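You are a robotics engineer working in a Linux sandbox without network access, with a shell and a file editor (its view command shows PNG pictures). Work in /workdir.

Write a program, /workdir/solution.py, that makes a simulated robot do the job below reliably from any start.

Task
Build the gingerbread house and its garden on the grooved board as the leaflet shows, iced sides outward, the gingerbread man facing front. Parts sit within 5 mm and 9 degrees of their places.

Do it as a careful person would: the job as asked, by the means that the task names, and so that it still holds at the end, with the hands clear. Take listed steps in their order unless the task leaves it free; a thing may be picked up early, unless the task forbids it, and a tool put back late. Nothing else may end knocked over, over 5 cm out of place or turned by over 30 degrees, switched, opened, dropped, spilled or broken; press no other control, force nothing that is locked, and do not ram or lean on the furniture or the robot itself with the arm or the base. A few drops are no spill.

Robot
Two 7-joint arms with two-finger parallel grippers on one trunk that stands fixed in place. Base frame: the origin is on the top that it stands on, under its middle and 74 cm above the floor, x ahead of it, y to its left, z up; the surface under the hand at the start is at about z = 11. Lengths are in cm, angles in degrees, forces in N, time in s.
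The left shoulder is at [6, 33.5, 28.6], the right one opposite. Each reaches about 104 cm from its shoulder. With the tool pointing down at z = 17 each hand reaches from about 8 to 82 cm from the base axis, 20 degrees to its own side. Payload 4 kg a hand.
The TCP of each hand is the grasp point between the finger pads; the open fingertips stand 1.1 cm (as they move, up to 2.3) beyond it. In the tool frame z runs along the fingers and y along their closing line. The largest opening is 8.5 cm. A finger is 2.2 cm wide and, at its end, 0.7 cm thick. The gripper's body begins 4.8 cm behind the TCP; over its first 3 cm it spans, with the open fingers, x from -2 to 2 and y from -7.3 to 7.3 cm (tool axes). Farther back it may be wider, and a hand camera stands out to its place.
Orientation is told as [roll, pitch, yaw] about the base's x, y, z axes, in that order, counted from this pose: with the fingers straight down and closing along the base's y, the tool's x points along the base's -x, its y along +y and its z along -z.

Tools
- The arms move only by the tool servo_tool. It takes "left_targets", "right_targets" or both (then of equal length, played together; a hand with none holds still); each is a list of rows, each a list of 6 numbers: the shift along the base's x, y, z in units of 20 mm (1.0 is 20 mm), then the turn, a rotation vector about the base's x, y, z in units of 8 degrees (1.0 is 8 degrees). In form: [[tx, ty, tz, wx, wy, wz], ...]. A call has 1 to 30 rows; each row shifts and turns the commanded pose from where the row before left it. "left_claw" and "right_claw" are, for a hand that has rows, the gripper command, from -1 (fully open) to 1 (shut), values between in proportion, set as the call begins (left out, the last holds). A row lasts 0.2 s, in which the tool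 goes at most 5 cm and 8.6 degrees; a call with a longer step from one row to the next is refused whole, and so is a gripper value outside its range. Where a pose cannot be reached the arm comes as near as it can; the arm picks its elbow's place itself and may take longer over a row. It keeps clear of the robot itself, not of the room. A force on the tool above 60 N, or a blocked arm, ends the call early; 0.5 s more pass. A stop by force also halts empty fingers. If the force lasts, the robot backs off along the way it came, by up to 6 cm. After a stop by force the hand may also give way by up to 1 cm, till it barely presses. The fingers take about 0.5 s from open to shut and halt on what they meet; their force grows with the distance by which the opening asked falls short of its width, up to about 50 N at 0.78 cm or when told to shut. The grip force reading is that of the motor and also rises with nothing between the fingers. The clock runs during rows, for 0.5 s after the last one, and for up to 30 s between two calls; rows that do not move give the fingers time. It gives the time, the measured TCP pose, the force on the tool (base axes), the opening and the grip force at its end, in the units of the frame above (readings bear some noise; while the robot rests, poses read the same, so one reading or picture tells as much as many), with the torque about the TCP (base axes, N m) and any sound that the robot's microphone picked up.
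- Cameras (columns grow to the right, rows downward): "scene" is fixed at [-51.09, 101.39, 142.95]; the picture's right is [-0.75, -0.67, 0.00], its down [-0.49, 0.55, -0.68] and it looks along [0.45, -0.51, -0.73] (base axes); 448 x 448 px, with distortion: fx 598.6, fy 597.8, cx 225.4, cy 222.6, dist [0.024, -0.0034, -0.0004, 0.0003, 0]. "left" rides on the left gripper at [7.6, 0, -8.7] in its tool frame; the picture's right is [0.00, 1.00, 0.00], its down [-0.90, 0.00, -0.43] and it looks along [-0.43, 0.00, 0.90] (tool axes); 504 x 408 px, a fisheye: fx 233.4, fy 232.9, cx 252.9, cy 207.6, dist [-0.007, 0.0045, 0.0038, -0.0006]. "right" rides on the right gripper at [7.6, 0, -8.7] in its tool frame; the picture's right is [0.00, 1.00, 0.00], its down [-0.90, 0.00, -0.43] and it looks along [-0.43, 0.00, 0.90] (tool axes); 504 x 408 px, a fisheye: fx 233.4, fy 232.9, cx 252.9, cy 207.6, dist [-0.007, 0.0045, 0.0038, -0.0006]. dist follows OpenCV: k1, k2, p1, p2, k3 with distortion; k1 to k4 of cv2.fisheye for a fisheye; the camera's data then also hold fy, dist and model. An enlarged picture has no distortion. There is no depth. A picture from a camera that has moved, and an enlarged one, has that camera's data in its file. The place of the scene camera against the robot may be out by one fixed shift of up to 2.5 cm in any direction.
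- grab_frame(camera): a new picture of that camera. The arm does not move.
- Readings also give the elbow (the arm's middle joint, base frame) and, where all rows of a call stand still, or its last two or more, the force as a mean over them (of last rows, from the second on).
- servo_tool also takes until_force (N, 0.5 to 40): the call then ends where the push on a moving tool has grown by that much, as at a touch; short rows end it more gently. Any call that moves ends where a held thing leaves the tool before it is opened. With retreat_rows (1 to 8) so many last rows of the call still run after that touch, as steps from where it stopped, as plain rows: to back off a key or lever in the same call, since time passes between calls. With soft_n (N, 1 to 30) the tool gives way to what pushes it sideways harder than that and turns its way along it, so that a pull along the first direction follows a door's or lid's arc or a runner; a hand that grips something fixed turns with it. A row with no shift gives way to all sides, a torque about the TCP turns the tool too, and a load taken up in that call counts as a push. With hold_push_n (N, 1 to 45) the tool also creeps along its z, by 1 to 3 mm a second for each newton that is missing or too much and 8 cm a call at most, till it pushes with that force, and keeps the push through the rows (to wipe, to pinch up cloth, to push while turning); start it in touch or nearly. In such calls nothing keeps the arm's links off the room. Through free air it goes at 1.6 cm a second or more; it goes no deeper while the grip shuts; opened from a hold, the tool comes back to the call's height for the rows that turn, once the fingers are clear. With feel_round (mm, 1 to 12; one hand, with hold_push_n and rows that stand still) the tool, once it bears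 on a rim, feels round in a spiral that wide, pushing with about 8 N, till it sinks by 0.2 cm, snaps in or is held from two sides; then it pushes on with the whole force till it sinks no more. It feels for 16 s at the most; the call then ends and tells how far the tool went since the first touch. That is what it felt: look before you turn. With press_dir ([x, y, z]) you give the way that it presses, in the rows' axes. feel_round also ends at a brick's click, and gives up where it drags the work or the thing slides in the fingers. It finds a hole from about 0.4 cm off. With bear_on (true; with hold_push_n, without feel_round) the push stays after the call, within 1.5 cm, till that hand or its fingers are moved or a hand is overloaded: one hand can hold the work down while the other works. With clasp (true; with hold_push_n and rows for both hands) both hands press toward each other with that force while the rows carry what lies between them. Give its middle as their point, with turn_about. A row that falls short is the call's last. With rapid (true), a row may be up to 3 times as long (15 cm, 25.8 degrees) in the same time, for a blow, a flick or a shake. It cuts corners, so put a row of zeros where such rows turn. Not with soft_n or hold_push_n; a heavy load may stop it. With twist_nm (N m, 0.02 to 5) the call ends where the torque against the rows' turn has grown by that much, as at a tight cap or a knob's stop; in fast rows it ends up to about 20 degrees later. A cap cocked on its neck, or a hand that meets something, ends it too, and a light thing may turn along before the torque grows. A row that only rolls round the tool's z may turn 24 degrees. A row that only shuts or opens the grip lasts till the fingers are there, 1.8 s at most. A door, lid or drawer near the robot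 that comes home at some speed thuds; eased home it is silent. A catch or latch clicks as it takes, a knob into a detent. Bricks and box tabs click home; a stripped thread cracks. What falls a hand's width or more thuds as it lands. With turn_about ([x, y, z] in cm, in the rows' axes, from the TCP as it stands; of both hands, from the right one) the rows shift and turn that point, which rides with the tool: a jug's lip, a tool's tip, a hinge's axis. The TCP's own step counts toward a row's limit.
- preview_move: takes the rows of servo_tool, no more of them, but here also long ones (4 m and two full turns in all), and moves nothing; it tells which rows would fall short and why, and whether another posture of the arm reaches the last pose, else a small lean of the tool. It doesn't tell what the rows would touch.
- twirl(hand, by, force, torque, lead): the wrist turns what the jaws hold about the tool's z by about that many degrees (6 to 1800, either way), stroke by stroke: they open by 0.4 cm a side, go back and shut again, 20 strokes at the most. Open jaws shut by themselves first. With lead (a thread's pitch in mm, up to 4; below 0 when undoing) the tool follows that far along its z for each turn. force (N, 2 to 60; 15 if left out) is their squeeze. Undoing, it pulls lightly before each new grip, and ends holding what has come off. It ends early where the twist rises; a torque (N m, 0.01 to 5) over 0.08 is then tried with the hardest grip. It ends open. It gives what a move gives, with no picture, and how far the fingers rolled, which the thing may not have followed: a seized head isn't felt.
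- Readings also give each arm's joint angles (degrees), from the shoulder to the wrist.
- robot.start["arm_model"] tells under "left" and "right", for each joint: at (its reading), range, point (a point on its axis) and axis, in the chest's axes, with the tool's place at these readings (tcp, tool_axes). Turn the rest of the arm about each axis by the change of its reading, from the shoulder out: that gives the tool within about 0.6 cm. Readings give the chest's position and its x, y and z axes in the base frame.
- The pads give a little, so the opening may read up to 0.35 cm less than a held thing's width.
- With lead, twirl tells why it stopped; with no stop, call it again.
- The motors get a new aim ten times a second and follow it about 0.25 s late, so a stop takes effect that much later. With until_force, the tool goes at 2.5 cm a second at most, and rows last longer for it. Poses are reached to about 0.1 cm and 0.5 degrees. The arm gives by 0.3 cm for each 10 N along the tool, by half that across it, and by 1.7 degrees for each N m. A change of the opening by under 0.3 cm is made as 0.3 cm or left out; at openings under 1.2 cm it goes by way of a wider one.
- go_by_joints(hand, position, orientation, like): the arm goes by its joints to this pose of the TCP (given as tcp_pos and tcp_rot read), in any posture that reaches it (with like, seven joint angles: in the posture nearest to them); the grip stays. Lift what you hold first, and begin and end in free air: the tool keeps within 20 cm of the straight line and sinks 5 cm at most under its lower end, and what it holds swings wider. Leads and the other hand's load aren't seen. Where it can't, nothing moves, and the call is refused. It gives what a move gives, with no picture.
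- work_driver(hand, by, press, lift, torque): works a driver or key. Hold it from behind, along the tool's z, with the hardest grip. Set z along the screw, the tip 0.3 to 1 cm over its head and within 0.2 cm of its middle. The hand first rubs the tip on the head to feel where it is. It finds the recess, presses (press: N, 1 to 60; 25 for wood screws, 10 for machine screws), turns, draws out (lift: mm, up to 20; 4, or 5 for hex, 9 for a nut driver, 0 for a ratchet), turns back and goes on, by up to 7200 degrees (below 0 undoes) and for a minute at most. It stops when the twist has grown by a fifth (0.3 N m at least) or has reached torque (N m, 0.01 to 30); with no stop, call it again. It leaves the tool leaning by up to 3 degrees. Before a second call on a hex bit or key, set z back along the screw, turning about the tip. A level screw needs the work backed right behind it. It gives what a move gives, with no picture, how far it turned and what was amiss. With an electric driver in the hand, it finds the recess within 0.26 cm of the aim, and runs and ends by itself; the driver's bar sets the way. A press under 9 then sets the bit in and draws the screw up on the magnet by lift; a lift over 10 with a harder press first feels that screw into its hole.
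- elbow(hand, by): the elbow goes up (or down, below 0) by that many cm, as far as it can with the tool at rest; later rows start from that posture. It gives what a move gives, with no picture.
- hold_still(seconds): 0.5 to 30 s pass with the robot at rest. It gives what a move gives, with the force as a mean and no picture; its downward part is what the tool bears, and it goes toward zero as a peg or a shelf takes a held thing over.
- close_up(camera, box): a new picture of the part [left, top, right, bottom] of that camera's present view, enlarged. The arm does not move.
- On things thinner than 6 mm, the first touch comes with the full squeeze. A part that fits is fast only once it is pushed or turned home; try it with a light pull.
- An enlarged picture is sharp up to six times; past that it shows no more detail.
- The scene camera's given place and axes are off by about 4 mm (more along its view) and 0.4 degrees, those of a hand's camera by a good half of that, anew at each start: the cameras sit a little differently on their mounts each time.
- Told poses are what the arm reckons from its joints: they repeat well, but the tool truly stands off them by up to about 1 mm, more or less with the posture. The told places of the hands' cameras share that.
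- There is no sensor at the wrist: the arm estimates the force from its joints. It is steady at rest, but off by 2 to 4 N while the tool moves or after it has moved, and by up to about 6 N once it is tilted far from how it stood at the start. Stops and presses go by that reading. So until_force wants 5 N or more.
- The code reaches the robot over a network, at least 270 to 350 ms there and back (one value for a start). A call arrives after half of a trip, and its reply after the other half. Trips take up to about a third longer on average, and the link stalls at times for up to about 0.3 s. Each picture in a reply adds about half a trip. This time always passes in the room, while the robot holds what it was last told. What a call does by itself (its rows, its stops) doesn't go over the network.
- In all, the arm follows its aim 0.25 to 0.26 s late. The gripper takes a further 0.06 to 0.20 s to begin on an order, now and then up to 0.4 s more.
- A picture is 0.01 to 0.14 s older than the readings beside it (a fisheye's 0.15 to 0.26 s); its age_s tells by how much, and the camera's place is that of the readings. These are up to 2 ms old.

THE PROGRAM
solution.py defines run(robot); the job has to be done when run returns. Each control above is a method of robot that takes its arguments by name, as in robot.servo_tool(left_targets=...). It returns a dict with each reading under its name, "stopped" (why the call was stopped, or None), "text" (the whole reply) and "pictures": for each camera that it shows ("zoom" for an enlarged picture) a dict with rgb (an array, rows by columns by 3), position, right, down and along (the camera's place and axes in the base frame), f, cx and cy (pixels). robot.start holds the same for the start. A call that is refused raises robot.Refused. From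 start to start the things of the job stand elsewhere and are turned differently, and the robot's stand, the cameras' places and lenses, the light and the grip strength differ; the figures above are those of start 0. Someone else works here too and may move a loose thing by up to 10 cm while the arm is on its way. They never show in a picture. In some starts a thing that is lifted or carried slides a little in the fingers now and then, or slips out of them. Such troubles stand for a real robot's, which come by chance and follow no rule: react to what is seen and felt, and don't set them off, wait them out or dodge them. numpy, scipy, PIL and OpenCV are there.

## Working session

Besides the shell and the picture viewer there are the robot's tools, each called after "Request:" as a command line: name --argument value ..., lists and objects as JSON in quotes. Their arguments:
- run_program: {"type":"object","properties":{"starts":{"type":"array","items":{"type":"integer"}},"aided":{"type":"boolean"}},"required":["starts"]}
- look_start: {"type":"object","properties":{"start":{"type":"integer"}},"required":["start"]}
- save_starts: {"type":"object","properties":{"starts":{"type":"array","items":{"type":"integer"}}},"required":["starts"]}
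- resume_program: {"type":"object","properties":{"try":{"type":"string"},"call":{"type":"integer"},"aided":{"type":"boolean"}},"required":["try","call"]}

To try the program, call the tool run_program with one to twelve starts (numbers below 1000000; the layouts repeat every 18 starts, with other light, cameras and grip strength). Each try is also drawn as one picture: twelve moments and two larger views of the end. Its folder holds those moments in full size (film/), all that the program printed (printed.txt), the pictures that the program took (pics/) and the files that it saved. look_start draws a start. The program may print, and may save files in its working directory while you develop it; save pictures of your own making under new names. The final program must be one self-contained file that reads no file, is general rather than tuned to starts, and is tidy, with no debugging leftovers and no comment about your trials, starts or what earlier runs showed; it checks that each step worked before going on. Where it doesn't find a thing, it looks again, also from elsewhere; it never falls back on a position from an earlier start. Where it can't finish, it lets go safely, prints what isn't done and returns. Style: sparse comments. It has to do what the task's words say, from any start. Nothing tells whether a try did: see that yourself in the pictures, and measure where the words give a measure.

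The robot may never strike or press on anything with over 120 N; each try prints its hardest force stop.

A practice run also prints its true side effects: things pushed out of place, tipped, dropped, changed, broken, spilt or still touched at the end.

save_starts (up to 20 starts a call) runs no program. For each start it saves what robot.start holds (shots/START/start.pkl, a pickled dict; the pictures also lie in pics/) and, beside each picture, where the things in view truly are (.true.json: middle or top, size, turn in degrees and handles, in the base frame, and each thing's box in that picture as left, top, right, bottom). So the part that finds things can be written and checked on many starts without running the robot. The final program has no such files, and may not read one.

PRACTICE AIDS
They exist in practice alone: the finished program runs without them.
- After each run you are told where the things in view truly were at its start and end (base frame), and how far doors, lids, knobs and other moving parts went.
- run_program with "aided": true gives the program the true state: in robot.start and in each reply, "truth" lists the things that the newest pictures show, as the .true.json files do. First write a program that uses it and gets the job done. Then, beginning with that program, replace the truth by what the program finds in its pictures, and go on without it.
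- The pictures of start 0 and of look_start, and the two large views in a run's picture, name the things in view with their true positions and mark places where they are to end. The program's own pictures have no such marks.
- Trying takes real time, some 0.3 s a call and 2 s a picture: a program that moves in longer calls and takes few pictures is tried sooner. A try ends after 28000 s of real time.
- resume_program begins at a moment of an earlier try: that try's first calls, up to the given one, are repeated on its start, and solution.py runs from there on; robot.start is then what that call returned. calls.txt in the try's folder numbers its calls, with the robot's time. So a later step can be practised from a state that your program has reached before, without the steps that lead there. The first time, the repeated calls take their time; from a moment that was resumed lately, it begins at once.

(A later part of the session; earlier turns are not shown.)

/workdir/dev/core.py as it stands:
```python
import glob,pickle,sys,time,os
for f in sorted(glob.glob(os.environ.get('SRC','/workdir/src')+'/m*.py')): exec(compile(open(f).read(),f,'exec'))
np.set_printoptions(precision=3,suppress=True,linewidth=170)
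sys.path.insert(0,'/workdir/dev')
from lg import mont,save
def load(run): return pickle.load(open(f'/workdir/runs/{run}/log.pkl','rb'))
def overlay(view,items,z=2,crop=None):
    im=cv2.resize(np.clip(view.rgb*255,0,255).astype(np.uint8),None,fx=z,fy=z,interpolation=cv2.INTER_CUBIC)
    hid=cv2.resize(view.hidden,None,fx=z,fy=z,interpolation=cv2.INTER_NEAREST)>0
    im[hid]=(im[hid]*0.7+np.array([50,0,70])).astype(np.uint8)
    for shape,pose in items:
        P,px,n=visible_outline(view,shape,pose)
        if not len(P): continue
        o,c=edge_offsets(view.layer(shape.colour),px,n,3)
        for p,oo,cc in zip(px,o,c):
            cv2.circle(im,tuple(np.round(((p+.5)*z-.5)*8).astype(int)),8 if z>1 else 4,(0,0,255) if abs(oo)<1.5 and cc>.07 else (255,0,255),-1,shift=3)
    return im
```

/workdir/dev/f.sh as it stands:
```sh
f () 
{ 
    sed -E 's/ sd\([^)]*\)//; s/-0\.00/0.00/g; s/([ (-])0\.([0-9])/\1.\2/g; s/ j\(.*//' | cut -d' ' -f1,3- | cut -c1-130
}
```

```bash
cd /workdir; source dev/f.sh; cat dev/replay.py; grep -n -i -A12 "post" src/m1_shapes.py | head -60; sed -n 60,220p src/m2_vision.py
```

```text
import core
from core import *
import json,os
exec(compile(open(os.environ.get('SRC','/workdir/dev')+'/wrap.py').read(),'wrap','exec'),core.__dict__)
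def rundir(run): return glob.glob(f'/workdir/runs/{run}' if '_' in run and run[0].isdigit() and 'start' in run else f'/workdir/runs/{run}*')[0]
class Stop(Exception): pass
class Replay:
    replay=True
    class Refused(Exception): pass
    def __init__(s,run,until=10**9):
        s.dir=rundir(run); d=pickle.load(open(s.dir+'/log.pkl','rb')); s.log,s.snaps,s.start=d['log'],d['snaps'],d['start']; s.i=0; s.until=until
        files=sorted(f for f in os.listdir(s.dir+'/pics') if f.endswith('png') and not f.startswith('000')); files.sort(key=lambda f:int(f.split('_')[0]))
        s.files={}; k=0
        for i,(n,_,r) in enumerate(s.log):
            if n in('grab_frame','close_up') and 'refused' not in r: s.files[i]=files[k]; k+=1
        for c,p in s.start['pictures'].items(): p['rgb']=cv2.imread(f'{s.dir}/pics/000_{c}.png')[...,::-1]
    def reply(s,i):
        r=dict(s.log[i][2])
        if i in s.files: r['pictures']={c:dict(p,rgb=cv2.imread(f'{s.dir}/pics/{s.files[i]}')[...,::-1]) for c,p in r['pictures'].items()}
        return r
    def __getattr__(s,name):
        def call(**k):
            if s.i>=min(len(s.log),s.until): raise core._Done()
            if s.log[s.i][0]!=name: print('diverged at',s.i,name,s.log[s.i][0]); raise core._Done()
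            s.i+=1; r=s.reply(s.i-1)
            if 'refused' in r: raise s.Refused(r['refused'])
            return r
        return call
def play(run,hook=None,until=10**9):
    core._log.clear(); core._notes.clear(); core._tried.clear(); core.HOOK=hook; core.INJECT=[49.18, 51.7, 53.72, 53.67] if run.startswith('014') else []; core.run(Replay(run,until)); return list(core._notes)
if __name__=='__main__':
    # replay.py run tags calls_from calls_to
    run,tags=sys.argv[1],sys.argv[2].split(','); lo,hi=int(sys.argv[3]),int(sys.argv[4]); ims=[]; names=[]
    def hook(tag,*a):
        if tag in tags and len(core._log)>=lo and (not os.environ.get('K') or getattr(a[0],'part',a[0]).kind in os.environ['K'].split(',')) and len(ims)<16:
            if tag=='register': items=[(a[1],BOARD,a[2].pose)]
            else: items=[(v,getattr(a[0],'part',a[0]).shape,a[2].pose) for v in a[1]]
            for v,sh,pose in items:
                im=overlay(v,[(sh,pose)],2); px=v.project(carry(pose,sh.corners))*2; c=(px.min(0)+px.max(0))/2; h=min(np.ptp(px,axis=0).max()/2+25,400)
                im=cv2.getRectSubPix(im,(int(2*h),int(2*h)),tuple(map(float,c))); ims.append(cv2.resize(im,(400,400),interpolation=cv2.INTER_AREA)); names.append(f'{len(core._log)} {tag}')
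    n=play(run,hook,hi)
    if len(sys.argv)>5: print('\n'.join(x for x in n if int(x.split()[0])>=lo))
    if ims: save('dev/a.png',mont(ims,4,names))
108:class Post(Shape):
109-    """A stick with red bands and a red head, which is given as (radius, height) pairs."""
110-
111-    def __init__(self, stem, bands, head):
112-        widest = max(head)[0]
113-        super().__init__([(circle(0.9 * widest, corners=10), head[1][1], head[-2][1], FLAT),
114-                          (circle(stem, corners=8), 0.0, head[-1][1], FLAT)], "red")
115-        self.stem, self.bands, self.marks = stem, bands, np.outer([0.0, head[-1][1]], [0.0, 0.0, 1.0])
116-        self.head = np.concatenate([np.c_[circle(r, corners=36), np.full(36, z)] for r, z in head])
117-
118-    @cached_property
119-    def cover(self):
120-        return list(faces(self.prisms[:1]))
--
184:    "post": Post(0.45, [(1.4, 1.8), (2.2, 2.6), (3.0, 3.4)],
185-                 [(0.5, 4.0), (0.75, 4.4), (0.84, 4.8), (0.84, 5.4), (0.75, 5.8), (0.55, 6.15), (0.25, 6.3)]),
186-}
187-EDGE_ON = {"door": Shape([(mirrored([(1.1, 1.7), (1.1, 4.3), (0.55, 4.95)]), -0.47, 0.47, UPRIGHT)], "red")}
188-TOPS = {
189-    "rack": Slab(slot(0, -7.5, 19.9, 19.9), 1.6, "biscuit"),
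190-    "leaflet": Slab(slot(0, 8.5, 42.0, 17.0), 0.2, "red"),
191-    "roof": Slab(slot(0, 0, 8.7, 15.0), THICK, "biscuit"),
192-    "chimney": Slab(slot(0, 0, 4.0, 2.8), 4.5, "white"),
193:    "post": Slab(circle(0.85, corners=12), 5.2, "red"),
194-}
195-
196-
197-def drawn_back(opening):
198-    """How far the fingertips are drawn back from where they are when shut."""
199-    return 1.2 * (opening / WIDEST) ** 2.7
200-
201-
202-@cache
203-def gripper(opening, whole=True):
204-    """The hand in the tool frame; without whole, only what its own camera sees of it."""
205-    half, back = opening / 2, drawn_back(opening)
    def hide(self, solids, margin=3, part=None):
        """Leaves out the robot and the solids, which are (shape, pose) pairs, from now on.

        What lies behind the part stays in, unless it has the part's colour.
        """
        mask = self.rim.copy()
        for shape, pose in [*self.own, *solids]:
            depth = np.inf
            if part and shape.colour != part.shape.colour:
                depth = np.linalg.norm(carry(part.pose, part.shape.corners) - self.pose[:3, 3], axis=1).max() + 0.5
            mask |= self.paint(shape.faces, pose, depth)
        self.hidden = cv2.dilate(mask, np.ones((2 * margin + 1, 2 * margin + 1), np.uint8))
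        return self

    def free(self, pixels):
        x, y = np.round(np.clip(pixels, 0, self.size - 1)).astype(int).T
        return ((pixels > 3) & (pixels < self.size - 4)).all(-1) & (self.hidden[y, x] == 0).T


def sample(image, pixels):
    pixels = np.float32(pixels)
    return cv2.remap(image, pixels[..., 0], pixels[..., 1], cv2.INTER_LINEAR, borderMode=cv2.BORDER_REPLICATE)


def visible_outline(view, shape, pose, floor=-1.0):
    """Outline points above the floor, in the shape's frame, that the view can show, with pixels and normals."""
    points, along, outward = shape.outline(carry(inverse(pose), view.pose[:3, 3]))
    pixels = view.project(carry(pose, points))
    tangent = unit(view.project(carry(pose, points + 0.01 * along)) - pixels)
    normal = np.c_[-tangent[:, 1], tangent[:, 0]]
    normal *= np.sign(((view.project(carry(pose, points + 0.01 * outward)) - pixels) * normal).sum(1))[:, None]
    keep = view.free(pixels) & (points[:, 2] > floor)
    if keep.any() and shape.cover:
        keep &= sample(view.paint(shape.cover, pose), (pixels + 2.5 * normal)[None])[0] == 0
    return points[keep], pixels[keep], normal[keep]


def edge_offsets(image, pixels, normal, reach):
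    """How far along each normal the image falls most steeply, and by how much."""
    steps = np.arange(-np.ceil(reach) - 2, np.ceil(reach) + 2.1, 0.5)
    profile = sample(image, pixels[:, None] + steps[None, :, None] * normal[:, None])
    fall, steps = profile[:, :-6] - profile[:, 6:], steps[3:-3]
    best = np.argmax(fall * np.exp(-0.35 * (steps / reach) ** 2), axis=1)
    rows, inner = np.arange(len(best)), np.clip(best, 1, len(steps) - 2)
    before, peak, after = (fall[rows, inner + k] for k in (-1, 0, 1))
    fraction = np.clip(0.5 * (before - after) / np.minimum(before - 2 * peak + after, -1e-6), -1.5, 1.5)
    return steps[inner] + 0.5 * fraction, np.where(best == inner, peak, 0.0)


Fit = namedtuple("Fit", "pose expected found share covariance")


def merit(seen):
    return seen.found - 0.5 * (seen.expected - seen.found)


def fit(shape, pose, views, doubt, reaches, axes=np.eye(4), prior=None, floor=-1.0):
    """Fits the shape's outline to the views' edges, which are sought within each of the reaches in turn.

    doubt is that of the prior pose, in cm and degrees along the axes, which are a pose in the shape's frame.
    Blur makes edges swell, so each view's swell is fitted too.
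    """
    def moved(six):
        return pose @ axes @ nudge(six) @ inverse(axes)

    prior = pose if prior is None else prior
    stiffness = 1.0 / np.r_[doubt[:3], np.radians(doubt[3:]), np.full(len(views), 0.3)]
    swell = np.zeros(len(views))
    for reach in reaches:
        matches = []
        for index, view in enumerate(views):
            points, pixels, normal = visible_outline(view, shape, pose, floor)
            if len(points):
                width = max(2.0, reach * view.scale(carry(pose, shape.middle)))
                offset, contrast = edge_offsets(view.layer(shape.colour), pixels, normal, width)
                weight = np.clip((contrast - 0.04) / 0.1, 0.0, 1.0)
                matches.append((index, points, normal, (pixels * normal).sum(1) + offset, weight, width))
        for _ in range(4):
            rows, errors = [np.diag(stiffness)], [-stiffness * np.r_[difference(prior @ axes, pose @ axes), swell]]
            probes = [pose] + [moved(1e-4 * axis) for axis in np.eye(6)]
            expected = found = 0
            for index, points, normal, goal, weight, width in matches:
                values = (views[index].project(np.array([carry(probe, points) for probe in probes])) * normal).sum(2)
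                error = goal - values[0] - swell[index]
                trust = np.sqrt(weight) / (1 + (error / max(0.8, 0.3 * width)) ** 2) / 1.5
                slopes = np.c_[(values[1:] - values[0]).T / 1e-4, np.eye(len(views))[[index] * len(points)]]
                rows.append(slopes * trust[:, None])
                errors.append(error * trust)
                expected += len(points)
                found += int(((np.abs(error) < max(1.2, 0.6 * width)) & (weight > 0.3)).sum())
            system = np.vstack(rows)
            covariance = np.linalg.inv(system.T @ system)
            step = covariance @ system.T @ np.concatenate(errors)
            pose, swell = moved(step[:6]), swell + step[6:]
    return Fit(pose, expected, found, found / max(expected, 1), covariance[:6, :6])


def search(slab, views, region, yaws, count=1, cell=0.4):
    """The best level poses for the slab's top in a region (x0, x1, y0, y1), as (contrast, pose) pairs."""
    border = np.ceil(slab.radius + np.abs(slab.middle[:2]).max())
    xs, ys = (np.arange(low - border, high + border, cell) for low, high in np.reshape(region, (2, 2)))
    grid = np.stack(np.meshgrid(xs, ys, slab.rims[0, 2], indexing="ij"), -1)[:, :, 0]
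    total, weight = np.zeros((2, *grid.shape[:2]), np.float32)
    for view in views:
        pixels = view.project(grid)
        share = view.free(pixels) * view.scale(grid) ** 2
        total += share * sample(view.layer(slab.colour), pixels)
        weight += share
    seen = np.float32(weight > 0)
    image = total / np.maximum(weight, 1e-6)
    half = int(border / cell)
    scores = []
    for yaw in yaws:
        means = []
        for depth in (-0.55, 0.45):
            cells = np.round(carry(turn("z", yaw), slab.rims[:, :3] + depth * slab.rims[:, 6:]) / cell).astype(int)
            kernel = np.zeros((2 * half + 1, 2 * half + 1), np.float32)
            np.add.at(kernel, (cells[:, 0] + half, cells[:, 1] + half), 1 / len(cells))
            means.append([cv2.filter2D(layer, -1, kernel)[half:-half, half:-half] for layer in (image, seen)])
        (inside, inner), (outside, outer) = means
        contrast = inside / np.maximum(inner, 1e-3) - outside / np.maximum(outer, 1e-3)
        scores.append(contrast * np.clip(2 * np.minimum(inner, outer) - 0.6, 0.0, 1.0))
    best, which = np.max(scores, axis=0), np.argmax(scores, axis=0)
    found = []
    for _ in range(count):
        i, j = np.unravel_index(np.argmax(best), best.shape)
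        found.append((best[i, j], shift(xs[i + half], ys[j + half]) @ turn("z", yaws[which[i, j]])))
        cv2.circle(best, (int(j), int(i)), int(0.7 * slab.radius / cell), -1.0, -1)
    return found


def seam(view):
    """Where the dark line between the shut fingers is, in the camera's frame."""
    across = np.linspace(-1.0, 1.0, 101)
    grid = np.stack(np.meshgrid(1.1, across, np.linspace(-0.9, 0.9, 25), indexing="ij"), -1)[0]
    profile = sample(view.layer("white"), view.project(carry(view.tool, grid))).mean(1)
    dip = np.minimum(profile[:-20], profile[20:]) - profile[10:-10]
    weight = np.maximum(dip - 0.5 * dip.max(), 1e-9)
    return carry(inverse(view.pose) @ view.tool, (1.1, np.average(across[10:-10], weights=weight), 0.0))


def calibrate(views, seams, board):
    """The cameras' true mounts and the board's pose, from each hand's views of the board and its fingers' seam."""
    sightings = []
    for index, hand in enumerate(HANDS):
        for view in views[hand]:
            seen = fit(BOARD, board, [view], [1, 1, 1, 1, 1, 2], [1.0, 0.6, 0.4, 0.25, 0.2])
            if seen.found > 100 and seen.share > 0.6:
                noise = seen.covariance + np.diag(np.repeat([0.04, 0.0015], 3) ** 2)
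                weights = np.linalg.inv(np.linalg.cholesky(noise))
                sightings.append((index, view.tool, inverse(view.pose) @ seen.pose, weights))
    doubt = np.r_[np.tile(np.repeat([0.2, 0.005], 3), 2), 2.0, 2.0, 0.03, 0.0007, 0.0007, 0.1]

    def errors(x):
        *mounts, place = (base @ nudge(six) for base, six in zip((MOUNT, MOUNT, board), x.reshape(3, 6)))
        off_middle = [carry(mount, point)[1] / 0.01 for mount, point in zip(mounts, seams)]
        return np.concatenate([weights @ difference(place, tool @ mounts[index] @ seen)
                               for index, tool, seen, weights in sightings] + [off_middle, x / doubt])

    solution = least_squares(errors, np.zeros(18), x_scale=doubt).x.reshape(3, 6)
    return {hand: MOUNT @ nudge(six) for hand, six in zip(HANDS, solution)}, level(board @ nudge(solution[2]))
```

```bash
cd /workdir; source dev/f.sh; for s in "58 370 430" "60 365 425" "54 395 425" "64 355 385" "70 380 410" "71 395 425" "68 450 480"; do set -- $s; echo "--- $1"; awk -v a=$2 -v b=$3 '$1>=a && $1<=b' runs/025_start$1/notes.txt | grep -v -E "register|steer|felt|again|near|sighted" | f; done
```

```text
--- 58
373 inspect 97/104 (-.17 -.01 .00)(-.0 -.9 -.0) T biscuit f(-.08 .00 -.04) y-0 t29 g0.67/3.7
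377 hover 27/29 (.06 .00 .03)(.0 .0 -.0) T biscuit f(-.12 .01 .03) y0 t0 g0.67/3.7 L29
385 probe 18/19 (.14 .00 .60)(.0 -.3 .0) T biscuit f(.05 -.01 -.58) y0 t1 g0.67/4.0 RISE .60 dF -1.3
387 trouble it does not go in
392 inspect 94/102 (-.19 -.01 .24)(-.0 -.6 -.0) T biscuit f(-.03 -.03 -.07) y-1 t29 g0.67/3.4
396 hover 24/28 (.04 .01 .00)(.0 .0 -.0) T biscuit f(-.06 -.05 .08) y-1 t0 g0.67/3.4 L28
401 trouble it does not go in
406 inspect 96/105 (-.06 .00 .24)(-.0 -3.2 -.0) T biscuit f(-.10 -.06 -.08) y0 t27 g0.67/3.3
410 hover 28/29 (.07 .00 .03)(.0 .0 -.0) T biscuit f(-.04 -.03 .01) y-1 t0 g0.67/4.3 L30
414 trouble it does not go in
419 inspect 93/102 (-.20 -.02 .35)(-.0 1.3 -.0) T biscuit f(-.10 .02 -.04) y0 t31 g0.67/3.4
423 hover 25/27 (.06 .01 .04)(-.0 .0 -.0) T biscuit f(-.05 -.04 .01) y0 t0 g0.67/3.6 L27
--- 60
369 grip .68 2.8N F(-1.0 .1 1.4) 
374 inspect 97/108 (.06 -.04 .05)(-.0 .1 .1) T biscuit f(-.08 -.02 .06) y-0 t15 g0.68/2.7
377 hover 60/67 (-.14 .05 .20)(.0 -.0 -.0) T biscuit f(-.07 -.09 -.02) y-0 t0 g0.68/3.3 L59
382 trouble it does not go in
386 inspect 98/107 (-.13 -.04 .07)(-.0 3.8 .1) T biscuit f(-.02 .00 .03) y-1 t11 g0.68/3.3
389 hover 66/70 (-.15 .03 .11)(.0 .0 -.0) T biscuit f(-.14 -.11 -.05) y0 t0 g0.68/3.0 L64
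397 trouble it does not go in
401 inspect 98/114 (-.31 -.05 .10)(-.0 5.4 .1) T biscuit f(-.07 -.04 .06) y-0 t9 g0.68/3.5
404 hover 64/68 (-.15 .05 .09)(.0 .1 -.0) T biscuit f(-.08 -.08 -.02) y-0 t0 g0.68/3.0 L64
409 trouble it does not go in
413 inspect 92/113 (-.55 -.05 .10)(-.0 8.4 .1) T biscuit f(.02 -.05 .01) y-0 t6 g0.68/2.8
416 hover 65/69 (-.14 .05 .08)(.0 .0 -.0) T biscuit f(-.09 -.05 -.03) y-0 t0 g0.68/3.5 L66
424 probe 36/37 (-.17 .01 -.14)(.0 -.5 .0) T biscuit f(-.09 -.05 .10) y-0 t1 g0.68/3.8 RISE -.14 dF 1.5
--- 54
397 grip .68 4.1N F(1.7 -.6 .7) 
402 inspect 103/111 (-.10 .01 -.01)(.0 -.7 .0) T biscuit f(.05 -.08 .01) y0 t22 g0.68/3.5
405 hover 48/51 (.08 -.01 -.01)(-.0 .0 -.0) T biscuit f(-.01 -.02 .11) y0 t0 g0.68/4.2 L47
410 trouble it does not go in
414 inspect 101/113 (.09 .01 -.13)(.0 -4.0 .0) T biscuit f(.06 -.07 -.01) y0 t18 g0.68/4.1
417 hover 64/66 (.07 .01 -.02)(-.0 -.0 -.0) T biscuit f(.04 -.02 .16) y-0 t0 g0.68/3.4 L60
425 probe 39/39 (.17 -.01 -.09)(-.0 -.4 -.0) T biscuit f(-.08 -.08 .19) y0 t1 g0.68/4.0 RISE -.09 dF -1.8
--- 64
357 inspect 93/103 (.13 .03 -.01)(.0 .1 -.0) T biscuit f(-.01 .05 -.03) y0 t37 g0.69/4.2
361 hover 25/28 (-.03 .00 .01)(.0 .0 -.0) T biscuit f(-.10 .03 .02) y-0 t0 g0.69/4.1 L28
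369 trouble it does not go in
374 inspect 88/101 (.33 .03 .04)(.0 -3.9 -.1) T biscuit f(-.02 .05 -.03) y0 t41 g0.69/4.7
378 hover 24/26 (-.03 .00 .02)(-.0 .0 -.0) T biscuit f(.00 .08 .07) y-0 t1 g0.69/4.4 L26
--- 70
380 grip .72 4.5N F(-2.6 -1.6 .8) 
385 inspect 86/109 (-.05 -.02 .05)(-.0 1.5 .0) T biscuit f(.01 -.09 -.04) y0 t14 g0.68/3.9
388 hover 51/57 (-.06 .02 -.02)(.0 -.0 -.0) T biscuit f(.03 -.05 .03) y-0 t0 g0.68/4.3 L50
394 trouble it does not go in
398 inspect 89/114 (-.36 -.01 .00)(-.0 6.4 .1) T biscuit f(.03 -.01 .00) y0 t9 g0.68/4.3
401 hover 72/75 (-.03 .02 -.02)(.0 -.0 .0) T biscuit f(-.01 .02 .06) y-0 t1 g0.68/4.8 L72
409 probe 43/44 (-.18 .00 -.09)(.0 2.1 .0) T biscuit f(-.06 -.02 .22) y-0 t0 g0.68/4.4 RISE -.09 dF .2
--- 71
397 inspect 83/104 (-.11 -.04 -.03)(-.0 -.0 -.1) T biscuit f(.10 -.06 .02) y-0 t30 g0.67/3.9
401 hover 45/48 (.11 .02 .08)(-.0 .0 .0) T biscuit f(.07 -.08 -.03) y0 t0 g0.67/3.9 L48
409 trouble it does not go in
414 inspect 83/103 (-.22 -.03 -.02)(-.0 1.5 -.1) T biscuit f(.10 -.15 -.03) y0 t32 g0.67/4.1
418 hover 34/43 (.03 .04 -.01)(.0 .0 -.0) T biscuit f(-.04 -.05 .03) y-1 t0 g0.67/3.3 L41
--- 68
451 grip 1.68 4.5N F(-.4 .1 .0) 
456 inspect 48/60 (.06 -.06 .08)(.0 .6 -.1) T candy pos(.10 .06 .04) y131 t15 g1.68/4.6
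459 hover 29/54 (.04 .02 .01)(.0 -.0 .0) T candy pos(.07 -.03 .06) y132 t1 g1.68/4.1 L31
465 probe 17/35 (-.09 .16 .72)(1.1 .4 -.0) T candy pos(.00 .03 -.71) y132 t1 g1.68/4.4 RISE .72 dF .5
467 trouble it does not go in
471 inspect 45/60 (.08 -.01 .12)(.3 .2 -.1) T candy pos(.11 -.01 .00) y131 t15 g1.68/4.1
474 hover 31/55 (.05 .02 -.02)(.1 .1 .0) T candy pos(.03 -.04 .10) y132 t1 g1.68/4.2 L27
480 probe 23/49 (-.09 .08 .01)(1.0 1.3 .0) T candy pos(.13 -.05 .03) y132 t0 g1.68/4.4 RISE .01 dF -.2
```

```bash
cd /workdir; cat dev/s2.py; python3 dev/s2.py fence 025 | cut -c1-220
```

```text
# compact insertion traces: s2.py kind runs...
import sys,re,glob
kind=sys.argv[1]
for run in sys.argv[2:]:
  for f in sorted(glob.glob(f'runs/{run}*/notes.txt')):
    on=False; out=''; last=''
    for l in open(f):
        w=l.split()
        if w[2]=='plan':
            on=w[4]==kind
            if on: out+=f"\n{f[5:-10]} {w[0]} {'R' if ' right ' in l else 'L'} {re.search(r'g\(\S+',l).group(0)} l{re.search(r'z\((\S+)',l).group(1)} u{re.search(r'to \((\S+)',l).group(1)}:"
        if not on: continue
        T=re.search(r' T [^(]*(\([^)]*\)) y(\S+) t(\d+)',l)
        if w[2]=='hover': out+=f" H{T.group(1)+'t'+T.group(3) if T else ''}"
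        if w[2]=='felt': out+=' '+w[5]+('!' if 'MISS' in l else '')
        if w[2]=='probe': out+=f" P{re.search(r'RISE (\S+)',l).group(1)}"+(f't{T.group(3)}' if T else '')
        if w[2]=='released' and w[3][:4]==kind[:4] and last!='released': out+=' R'+(f't{T.group(3)}' if T else '')
        if w[2] in('off','trouble') and 'no way' not in l: out+=' '+w[2].upper()
        last=w[2]
    print(re.sub(r'0\.(\d)',r'.\1',out.replace('-0.00','0').replace('020_start','').replace('10.','1O.')),end='')
print()

025_start54 362 L g(.4 l-.37 u-8.5: H(.02 -.09 .09)t0 -.3 .3 -1.4 -1.2 -1.0 P.10t0 Rt0
025_start54 391 R g(1.1 l.37 u8.5: H(-.01 -.02 .11)t0 1.2 2.5! TROUBLE H(.04 -.02 .16)t0 -1.6 .2 .5 .7 -1.8 P-.09t1 Rt0
025_start55 348 R g(-.3 l.26 u8.5: H(-.02 -.08 .01)t0 .4 .8 1.4 2.1 2.2 P-.16t0 Rt0
025_start55 375 L g(-2.1 l.71 u-8.5: H(.12 .01 0)t0 -.6 1.2 -1.1 .4 .1 P-.13t5 Rt0
025_start56 341 R g(-.3 l.26 u8.5: H(-.04 -.13 -.04)t0 .3 1.0 -.1 .6 .1 P-.14t1 Rt0
025_start56 368 L g(-.4 l.37 u-8.5: H(.06 -.11 -.05)t0 1.0 1.7 -.5 1.0 1.3 P-.15t1 Rt0
025_start58 335 R g(-.3 l.26 u8.5: H(-.11 -.09 -.09)t0 .8 1.4 -1.0 .7 2.2 P-.24t0 Rt0
025_start58 362 L g(-.5 l.50 u-8.5: H(-.12 .01 .03)t0 -3.3 .7 -1.2 -.7 -1.3 P.60t1 TROUBLE H(-.06 -.05 .08)t0 .9 2.7! TROUBLE H(-.04 -.03 .01)t0 3.7! TROUBLE H(-.05 -.04 .01)t0 .3 1.8 -.3 .5 1.3 P-.04t2 Rt0
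025_start60 362 R g(.3 l-.26 u8.5: H(-.07 -.09 -.02)t0 1.8 3.4! TROUBLE H(-.14 -.11 -.05)t0 1.1 1.9 .9 .8 2.7! TROUBLE H(-.08 -.08 -.02)t0 1.3 2.4! TROUBLE H(-.09 -.05 -.03)t0 1.7 2.1 2.0 1.7 1.5 P-.14t1 Rt0
025_start60 430 L g(1.1 l.37 u-8.5: H(.12 -.12 .05)t0 .0 2.2 .5 .3 .7 P-.07t1 Rt0
025_start61 440 R g(.3 l-.26 u8.5: H(-.08 -.20 -.06)t0 .7 1.0 -.1 -.6 1.4 P-.17t2 Rt0
025_start61 474 R g(.0 l0 u25.6: -1.7 -1.5 -2.2
025_start61 495 R g(-3.0 l.37 u-8.5: H(-.04 -.23 .16)t1 -.9 -1.1 1.0 -.1 -2.1 P.00t1 Rt0
025_start64 345 L g(.6 l-.60 u-8.5: H(-.10 .03 .02)t0 2.1 2.0 1.4 1.9 2.5! TROUBLE H(.00 .08 .07)t1 .3 -2.2 -.5 -.2 -.8 P.30t1 Rt0
025_start64 394 L g(-.1 l.14 u8.5: H(.11 0 -.06)t0 .0 -.5 -1.9 -1.6 -.9 P-.23t1 Rt0
025_start66 340 L g(.4 l-.37 u-8.5: H(-.05 .08 -.04)t0 -.2 -.2 -3.3 -2.0 -1.6 P-.11t0 Rt0
025_start66 367 R g(.9 l.50 u8.5: H(-.12 .06 -.07)t0 -.4 -.8 1.5 2.0 .8 P-.22t0 Rt0
025_start67 353 L g(.5 l-.50 u-8.5: H(.05 -.01 .08)t0 -.6 1.1 -.3 .2 -.4 P-.11t1 Rt0
025_start67 384 L g(-.1 l.14 u8.5: H(.08 -.12 -.04)t0 .6 1.1 .6 .8 .6 P-.10t0 Rt0
025_start68 362 R g(2.9 l-.26 u-8.5: H(.01 -.14 -.04)t0 1.7 1.1 1.8 1.9 1.7 P-.23t0 Rt0
025_start68 399 R g(.0 l0 u27.0: -.5 -.8 -.4
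025_start68 414 L g(-.1 l.14 u8.5: H(.13 -.02 -.16)t0 .4 .0 -1.0 -1.6 -.5 P-.18t0 Rt0
025_start70 347 L g(.4 l-.37 u-8.5: H(-.04 -.06 .12)t0 .2 -1.5 -1.4 .0 -.3 P-.10t0 Rt0
025_start70 374 R g(.3 l-.26 u8.5: H(.03 -.05 .03)t0 1.1 1.3 2.7! TROUBLE H(-.01 .02 .06)t1 -1.1 .2 -1.3 -.2 .2 P-.09t0 Rt0
025_start71 385 L g(-.5 l.50 u-8.5: H(.07 -.08 -.03)t0 .5 1.0 .5 .8 3.2! TROUBLE H(-.04 -.05 .03)t0 1.0 .2 -.1 1.5 1.3 P-.13t2 Rt0
025_start71 432 R g(.9 l.50 u8.5: H(.12 -.14 .12)t0 .9 -.4 .6 1.1 -1.4 P-.13t0 Rt0
```

```bash
cd /workdir; sed -n 1,187p src/m1_shapes.py; sed -n 200,229p src/m1_shapes.py
```

```text
# ---------------------------------------------------------------- shapes

FLAT, UPRIGHT, SIDEWAYS = np.eye(4), turn("x", 90), turn("z", 90) @ turn("x", 90)


def prism(ring, low, high, place):
    """The two ends, the side normals and the axis of a prism."""
    ring = np.array(ring, float)
    if cv2.contourArea(np.float32(ring), True) < 0:
        ring = ring[::-1]
    lower, upper = (carry(place, np.c_[ring, np.full(len(ring), z)]) for z in (low, high))
    return lower, upper, unit(np.cross(np.roll(lower, -1, 0) - lower, place[:3, 2])), place[:3, 2]


def edges(prisms):
    for lower, upper, sides, axis in prisms:
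        for i in range(len(lower)):
            yield lower[i - 1], lower[i], sides[i - 1], -axis
            yield upper[i - 1], upper[i], sides[i - 1], axis
            if np.cross(sides[i - 1], sides[i]) @ axis > 0:
                yield lower[i], upper[i], sides[i - 1], sides[i]


def faces(prisms):
    """Polygons that cover the prisms, with sides short enough to bend in a fisheye."""
    for lower, upper, _, _ in prisms:
        for ring in (lower, upper, *np.stack([lower, np.roll(lower, -1, 0), np.roll(upper, -1, 0), upper], 1)):
            yield np.concatenate([np.linspace(a, b, 1 + int(np.linalg.norm(b - a) / 2.5), endpoint=False)
                                  for a, b in zip(ring, np.roll(ring, -1, 0))])


class Shape:
    """A solid made of prisms, each given as (ring, low, high, placement). The first one has the colour."""

    def __init__(self, parts, colour=None):
        self.parts, self.colour = parts, colour
        self.prisms = [prism(*part) for part in parts]
        self.corners = np.concatenate([np.r_[lower, upper] for lower, upper, _, _ in self.prisms])
        self.middle = (self.corners.min(0) + self.corners.max(0)) / 2
        self.radius = np.linalg.norm(self.corners - self.middle, axis=1).max()
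        self.marks = self.corners

    def miss(self, a, b):
        """How far the solid's points are apart at most between two poses."""
        return np.linalg.norm(carry(a, self.marks) - carry(b, self.marks), axis=1).max()

    @cached_property
    def faces(self):
        return list(faces(self.prisms))

    @property
    def cover(self):
        """The faces that can hide its own outline."""
        return self.faces

    @cached_property
    def cloud(self):
        points = np.concatenate([self.corners] + [spread(a, b, 0.7) for a, b, _, _ in edges(self.prisms)])
        return points[np.unique(np.round(points / 0.25), axis=0, return_index=True)[1]]

    @cached_property
    def planes(self):
        hulls = [prism(cv2.convexHull(np.float32(ring))[:, 0], *rest) for ring, *rest in self.parts]
        normals = [np.r_[sides, [-axis, axis]] for _, _, sides, axis in hulls]
        anchors = np.concatenate([np.r_[lower, lower[:1], upper[:1]] for lower, upper, _, _ in hulls])
        starts = np.cumsum([0] + [len(n) for n in normals[:-1]])
        normals = np.concatenate(normals)
        return normals.T, (normals * anchors).sum(1), starts

    def gap(self, points):
        """A lower bound of the points' distance from the convex hulls of the prisms."""
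        normals, offsets, starts = self.planes
        near = points[((points > self.corners.min(0) - 2) & (points < self.corners.max(0) + 2)).all(1)]
        return np.maximum.reduceat(near @ normals - offsets, starts, axis=1).min(initial=2.0)

    @cached_property
    def samples(self):
        return np.array([np.r_[p, unit(b - a), first, second] for a, b, first, second in edges(self.prisms[:1])
                         for p in spread(a, b, 0.25, 0.15)])

    def outline(self, eye):
        """Points, directions and outward normals of the edges that are in silhouette from eye."""
        points, along, first, second = np.split(self.samples, 4, axis=1)
        sight = eye - points
        keep = ((first * sight).sum(1) > 0) != ((second * sight).sum(1) > 0)
        return points[keep], along[keep], (first + second)[keep]


class Slab(Shape):
    """A flat block, known by the rims of its top and of the holes in it."""
    cover = ()

    def __init__(self, ring, height, colour, holes=(), islands=()):
        super().__init__([(ring, 0.0, height, FLAT)], colour)
        rims = []
        for rings, sign, spacing in (([ring], 1, 0.4), (islands, 1, 0.35), (holes, -1, 0.3)):
            for _, top, sides, _ in (prism(each, 0.0, height, FLAT) for each in rings):
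                for a, b, side in zip(top, np.roll(top, -1, 0), sides):
                    rims += [np.r_[p, unit(b - a), sign * side] for p in spread(a, b, spacing, 0.2)]
        self.rims = np.array(rims)

    def outline(self, eye):
        return np.split(self.rims, 3, axis=1)


class Post(Shape):
    """A stick with red bands and a red head, which is given as (radius, height) pairs."""

    def __init__(self, stem, bands, head):
        widest = max(head)[0]
        super().__init__([(circle(0.9 * widest, corners=10), head[1][1], head[-2][1], FLAT),
                          (circle(stem, corners=8), 0.0, head[-1][1], FLAT)], "red")
        self.stem, self.bands, self.marks = stem, bands, np.outer([0.0, head[-1][1]], [0.0, 0.0, 1.0])
        self.head = np.concatenate([np.c_[circle(r, corners=36), np.full(36, z)] for r, z in head])

    @cached_property
    def cover(self):
        return list(faces(self.prisms[:1]))

    def outline(self, eye):
        up, sight = np.array([0.0, 0.0, 1.0]), unit(eye - self.head.mean(0))
        side = unit(np.cross(up, sight))
        near = np.cross(side, up)
        rows = [np.r_[self.head[np.argmax(self.head @ outward)], np.cross(outward, sight), outward]
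                for outward in circle(1.0) @ [side, np.cross(sight, side)]]
        for (low, high), sign in itertools.product(self.bands, (-1, 1)):
            rows += [np.r_[sign * self.stem * side + z * up, up, sign * side] for z in np.linspace(low, high, 5)[1:4]]
            rows.append(np.r_[self.stem * near + (high if sign > 0 else low) * up, side, sign * up])
        return np.split(np.array(rows), 3, axis=1)


THICK, GROOVE, TOP, SEAT = 0.7, 0.76, 1.8, 0.6
WIDEST, TIP = 8.5, 2.35


def plate(half_outline):
    """x runs along a plate and z up from its foot; its iced side looks toward -y."""
    return Shape([(mirrored(half_outline), -THICK / 2, THICK / 2, UPRIGHT)], "biscuit")


def slot(x, y, length, width=GROOVE):
    return rectangle(x - length / 2, x + length / 2, y - width / 2, y + width / 2)


def box(x0, x1, y0, y1, z0, z1):
    return rectangle(x0, x1, y0, y1), z0, z1, FLAT


def rod(radius, low, high):
    return circle(radius, corners=12), low, high, FLAT


BOARD = Slab(
    slot(0, 0, 29, 25), TOP, "white",
    holes=[slot(0, 4.5, 11.06, 12.04), slot(-2.2, -3.39, GROOVE, 2.86), slot(4.2, -6.0, 3.46)]
    + [ring for s in (-1, 1)
       for ring in (slot(s * 10.6, -4.8, 3.06), slot(s * 8.5, -10.8, 7.26), circle(0.5, s * 2.7, -10.8, 10))],
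    islands=[slot(0, 4.5, 9.54, 10.52)])
RACK = Shape([box(-9.95, 9.95, -17.45, 2.45, 0.0, 1.6)], "biscuit")
LEAFLET = Shape([([(0.0, 0.0), (18.5, 0.0), (18.5, 26.8), (17.6, 26.8)], -21.2, 21.2, SIDEWAYS)])
MAST = Shape([rod(5.1, 0.0, 6.0), box(-10.0, 7.5, -3.2, 3.2, 6.0, 13.0), rod(2.5, 13.0, 60.0)])
COLUMN = Shape([rod(5.5, 0.0, 6.0), rod(5.25, 6.0, 19.0), rod(5.7, 19.0, 22.5), rod(7.2, 22.5, 34.0)])
SURROUNDINGS = Shape([box(-40.0, 40.0, -72.0, -62.0, 0.0, 70.0)])
UPPER_ARM = Shape([rod(5.5, 0.0, 42.0)])

TIERS = [(3.1, 0.0), (1.68, 2.37), (2.49, 2.37), (1.27, 4.57), (1.9, 4.57)]
EAVES = [(5.5, 0.0), (5.5, 5.07), (7.03, 6.05), (7.75, 6.93), (7.32, 7.35), (6.85, 6.82), (0.0, 12.55)]
SHAPES = {
    "wall": plate([(5.25, 0.0), (5.25, 7.42)]),
    "plain gable": plate(EAVES),
    "doorway gable": plate([(0.0, 5.48), (0.68, 5.48), (1.38, 4.74), (1.38, 0.0)] + EAVES),
    "door": plate([(1.4, 0.0), (1.4, 4.45), (0.7, 5.3)]),
    "lower tree": plate([(1.5, 0.0), (1.5, 1.3)] + [(x, z + 1.3) for x, z in TIERS]
                        + [(0.75, 7.8), (0.39, 7.6), (0.39, 4.87)]),
    "upper tree": plate([(0.39, 3.53), (0.39, 0.33), (0.62, 0.0)] + TIERS + [(0.0, 8.05)]),
    "fence": plate([(3.6, 0.0), (3.6, 3.3), (2.88, 4.2), (2.16, 3.3), (1.44, 4.2), (0.72, 3.3), (0.0, 4.2)]),
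    "man": plate([(1.7, 0.0), (1.7, 1.25), (1.05, 3.8), (2.0, 3.9), (2.3, 4.4), (2.0, 4.9), (0.6, 5.2),
                  (1.0, 5.7), (1.0, 6.45), (0.5, 7.0)]),
    "roof": Shape([box(-4.35, 4.35, -7.5, 7.5, 0.0, THICK), rod(1.05, THICK, 2.3)], "biscuit"),
    "chimney": Shape([(mirrored([(0.0, 1.4), (1.7, 0.0), (1.9, 0.0), (1.9, 4.05)]), -1.3, 1.3, UPRIGHT),
                      box(-2.0, 2.0, -1.4, 1.4, 4.05, 4.5)], "biscuit"),
    "post": Post(0.45, [(1.4, 1.8), (2.2, 2.6), (3.0, 3.4)],
                 [(0.5, 4.0), (0.75, 4.4), (0.84, 4.8), (0.84, 5.4), (0.75, 5.8), (0.55, 6.15), (0.25, 6.3)]),
}
EDGE_ON = {"door": Shape([(mirrored([(1.1, 1.7), (1.1, 4.3), (0.55, 4.95)]), -0.47, 0.47, UPRIGHT)], "red")}


@cache
def gripper(opening, whole=True):
    """The hand in the tool frame; without whole, only what its own camera sees of it."""
    half, back = opening / 2, drawn_back(opening)
    parts = [(mirrored([(1.6, -5.0), (4.3, -8.3), (4.3, -10.0)]), -1.85, 1.85, SIDEWAYS)]
    for side in (-1, 1):
        knuckle = [(half + 0.2, 1.45), (half + 1.5, 1.45), (half + 3.3, 2.1), (half + 3.7, 2.7), (half + 0.2, 3.3)]
        links = [(half + 3.7, 2.7 + back), (6.5 + 0.25 * half, 6.4 + 0.65 * half),
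                 (6.2 + 0.2 * half, 7.3 + 0.6 * half), (3.0, 6.0 + 0.6 * half), (half + 0.2, 3.3 + back)]
        for ring, lift, width in ((rectangle(half, half + 0.7, -TIP, 1.5), back, 1.1),
                                  (rectangle(half, half + 1.4, -1.7, 2.0), back, 0.8),
                                  (knuckle, back, 1.45), (links, 0.0, 1.85)):
            parts.append(([(side * y, -h - lift) for y, h in ring], -width, width, SIDEWAYS))
    if whole:
        parts += [rod(4.1, -31.0, -10.0), box(3.5, 9.9, -1.5, 1.5, -12.5, -8.4),
                  box(-5.7, -3.0, -1.6, 1.6, -12.5, -8.3), box(3.0, 8.2, -4.6, 4.6, -18.0, -13.2)]
    return Shape(parts)


def clearance(shape, pose, others):
    """The least gap between a shape and others, which are (shape, pose) pairs; 2 cm counts as free."""
    least, middle = 2.0, carry(pose, shape.middle)
    for other, place in others:
        if np.linalg.norm(carry(place, other.middle) - middle) < shape.radius + other.radius + least:
            relative = inverse(pose) @ place
            least = min(least, shape.gap(carry(relative, other.cloud)),
                        other.gap(carry(inverse(relative), shape.cloud)))
    return least
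```

```bash
cd /workdir; (python3 dev/replay.py 025_start71 hover,probe,inspect 495 516; cp dev/a.png dev/a1.png) ; ls runs/025_start71/pics | wc -l
```

```text
placed 16
590
```

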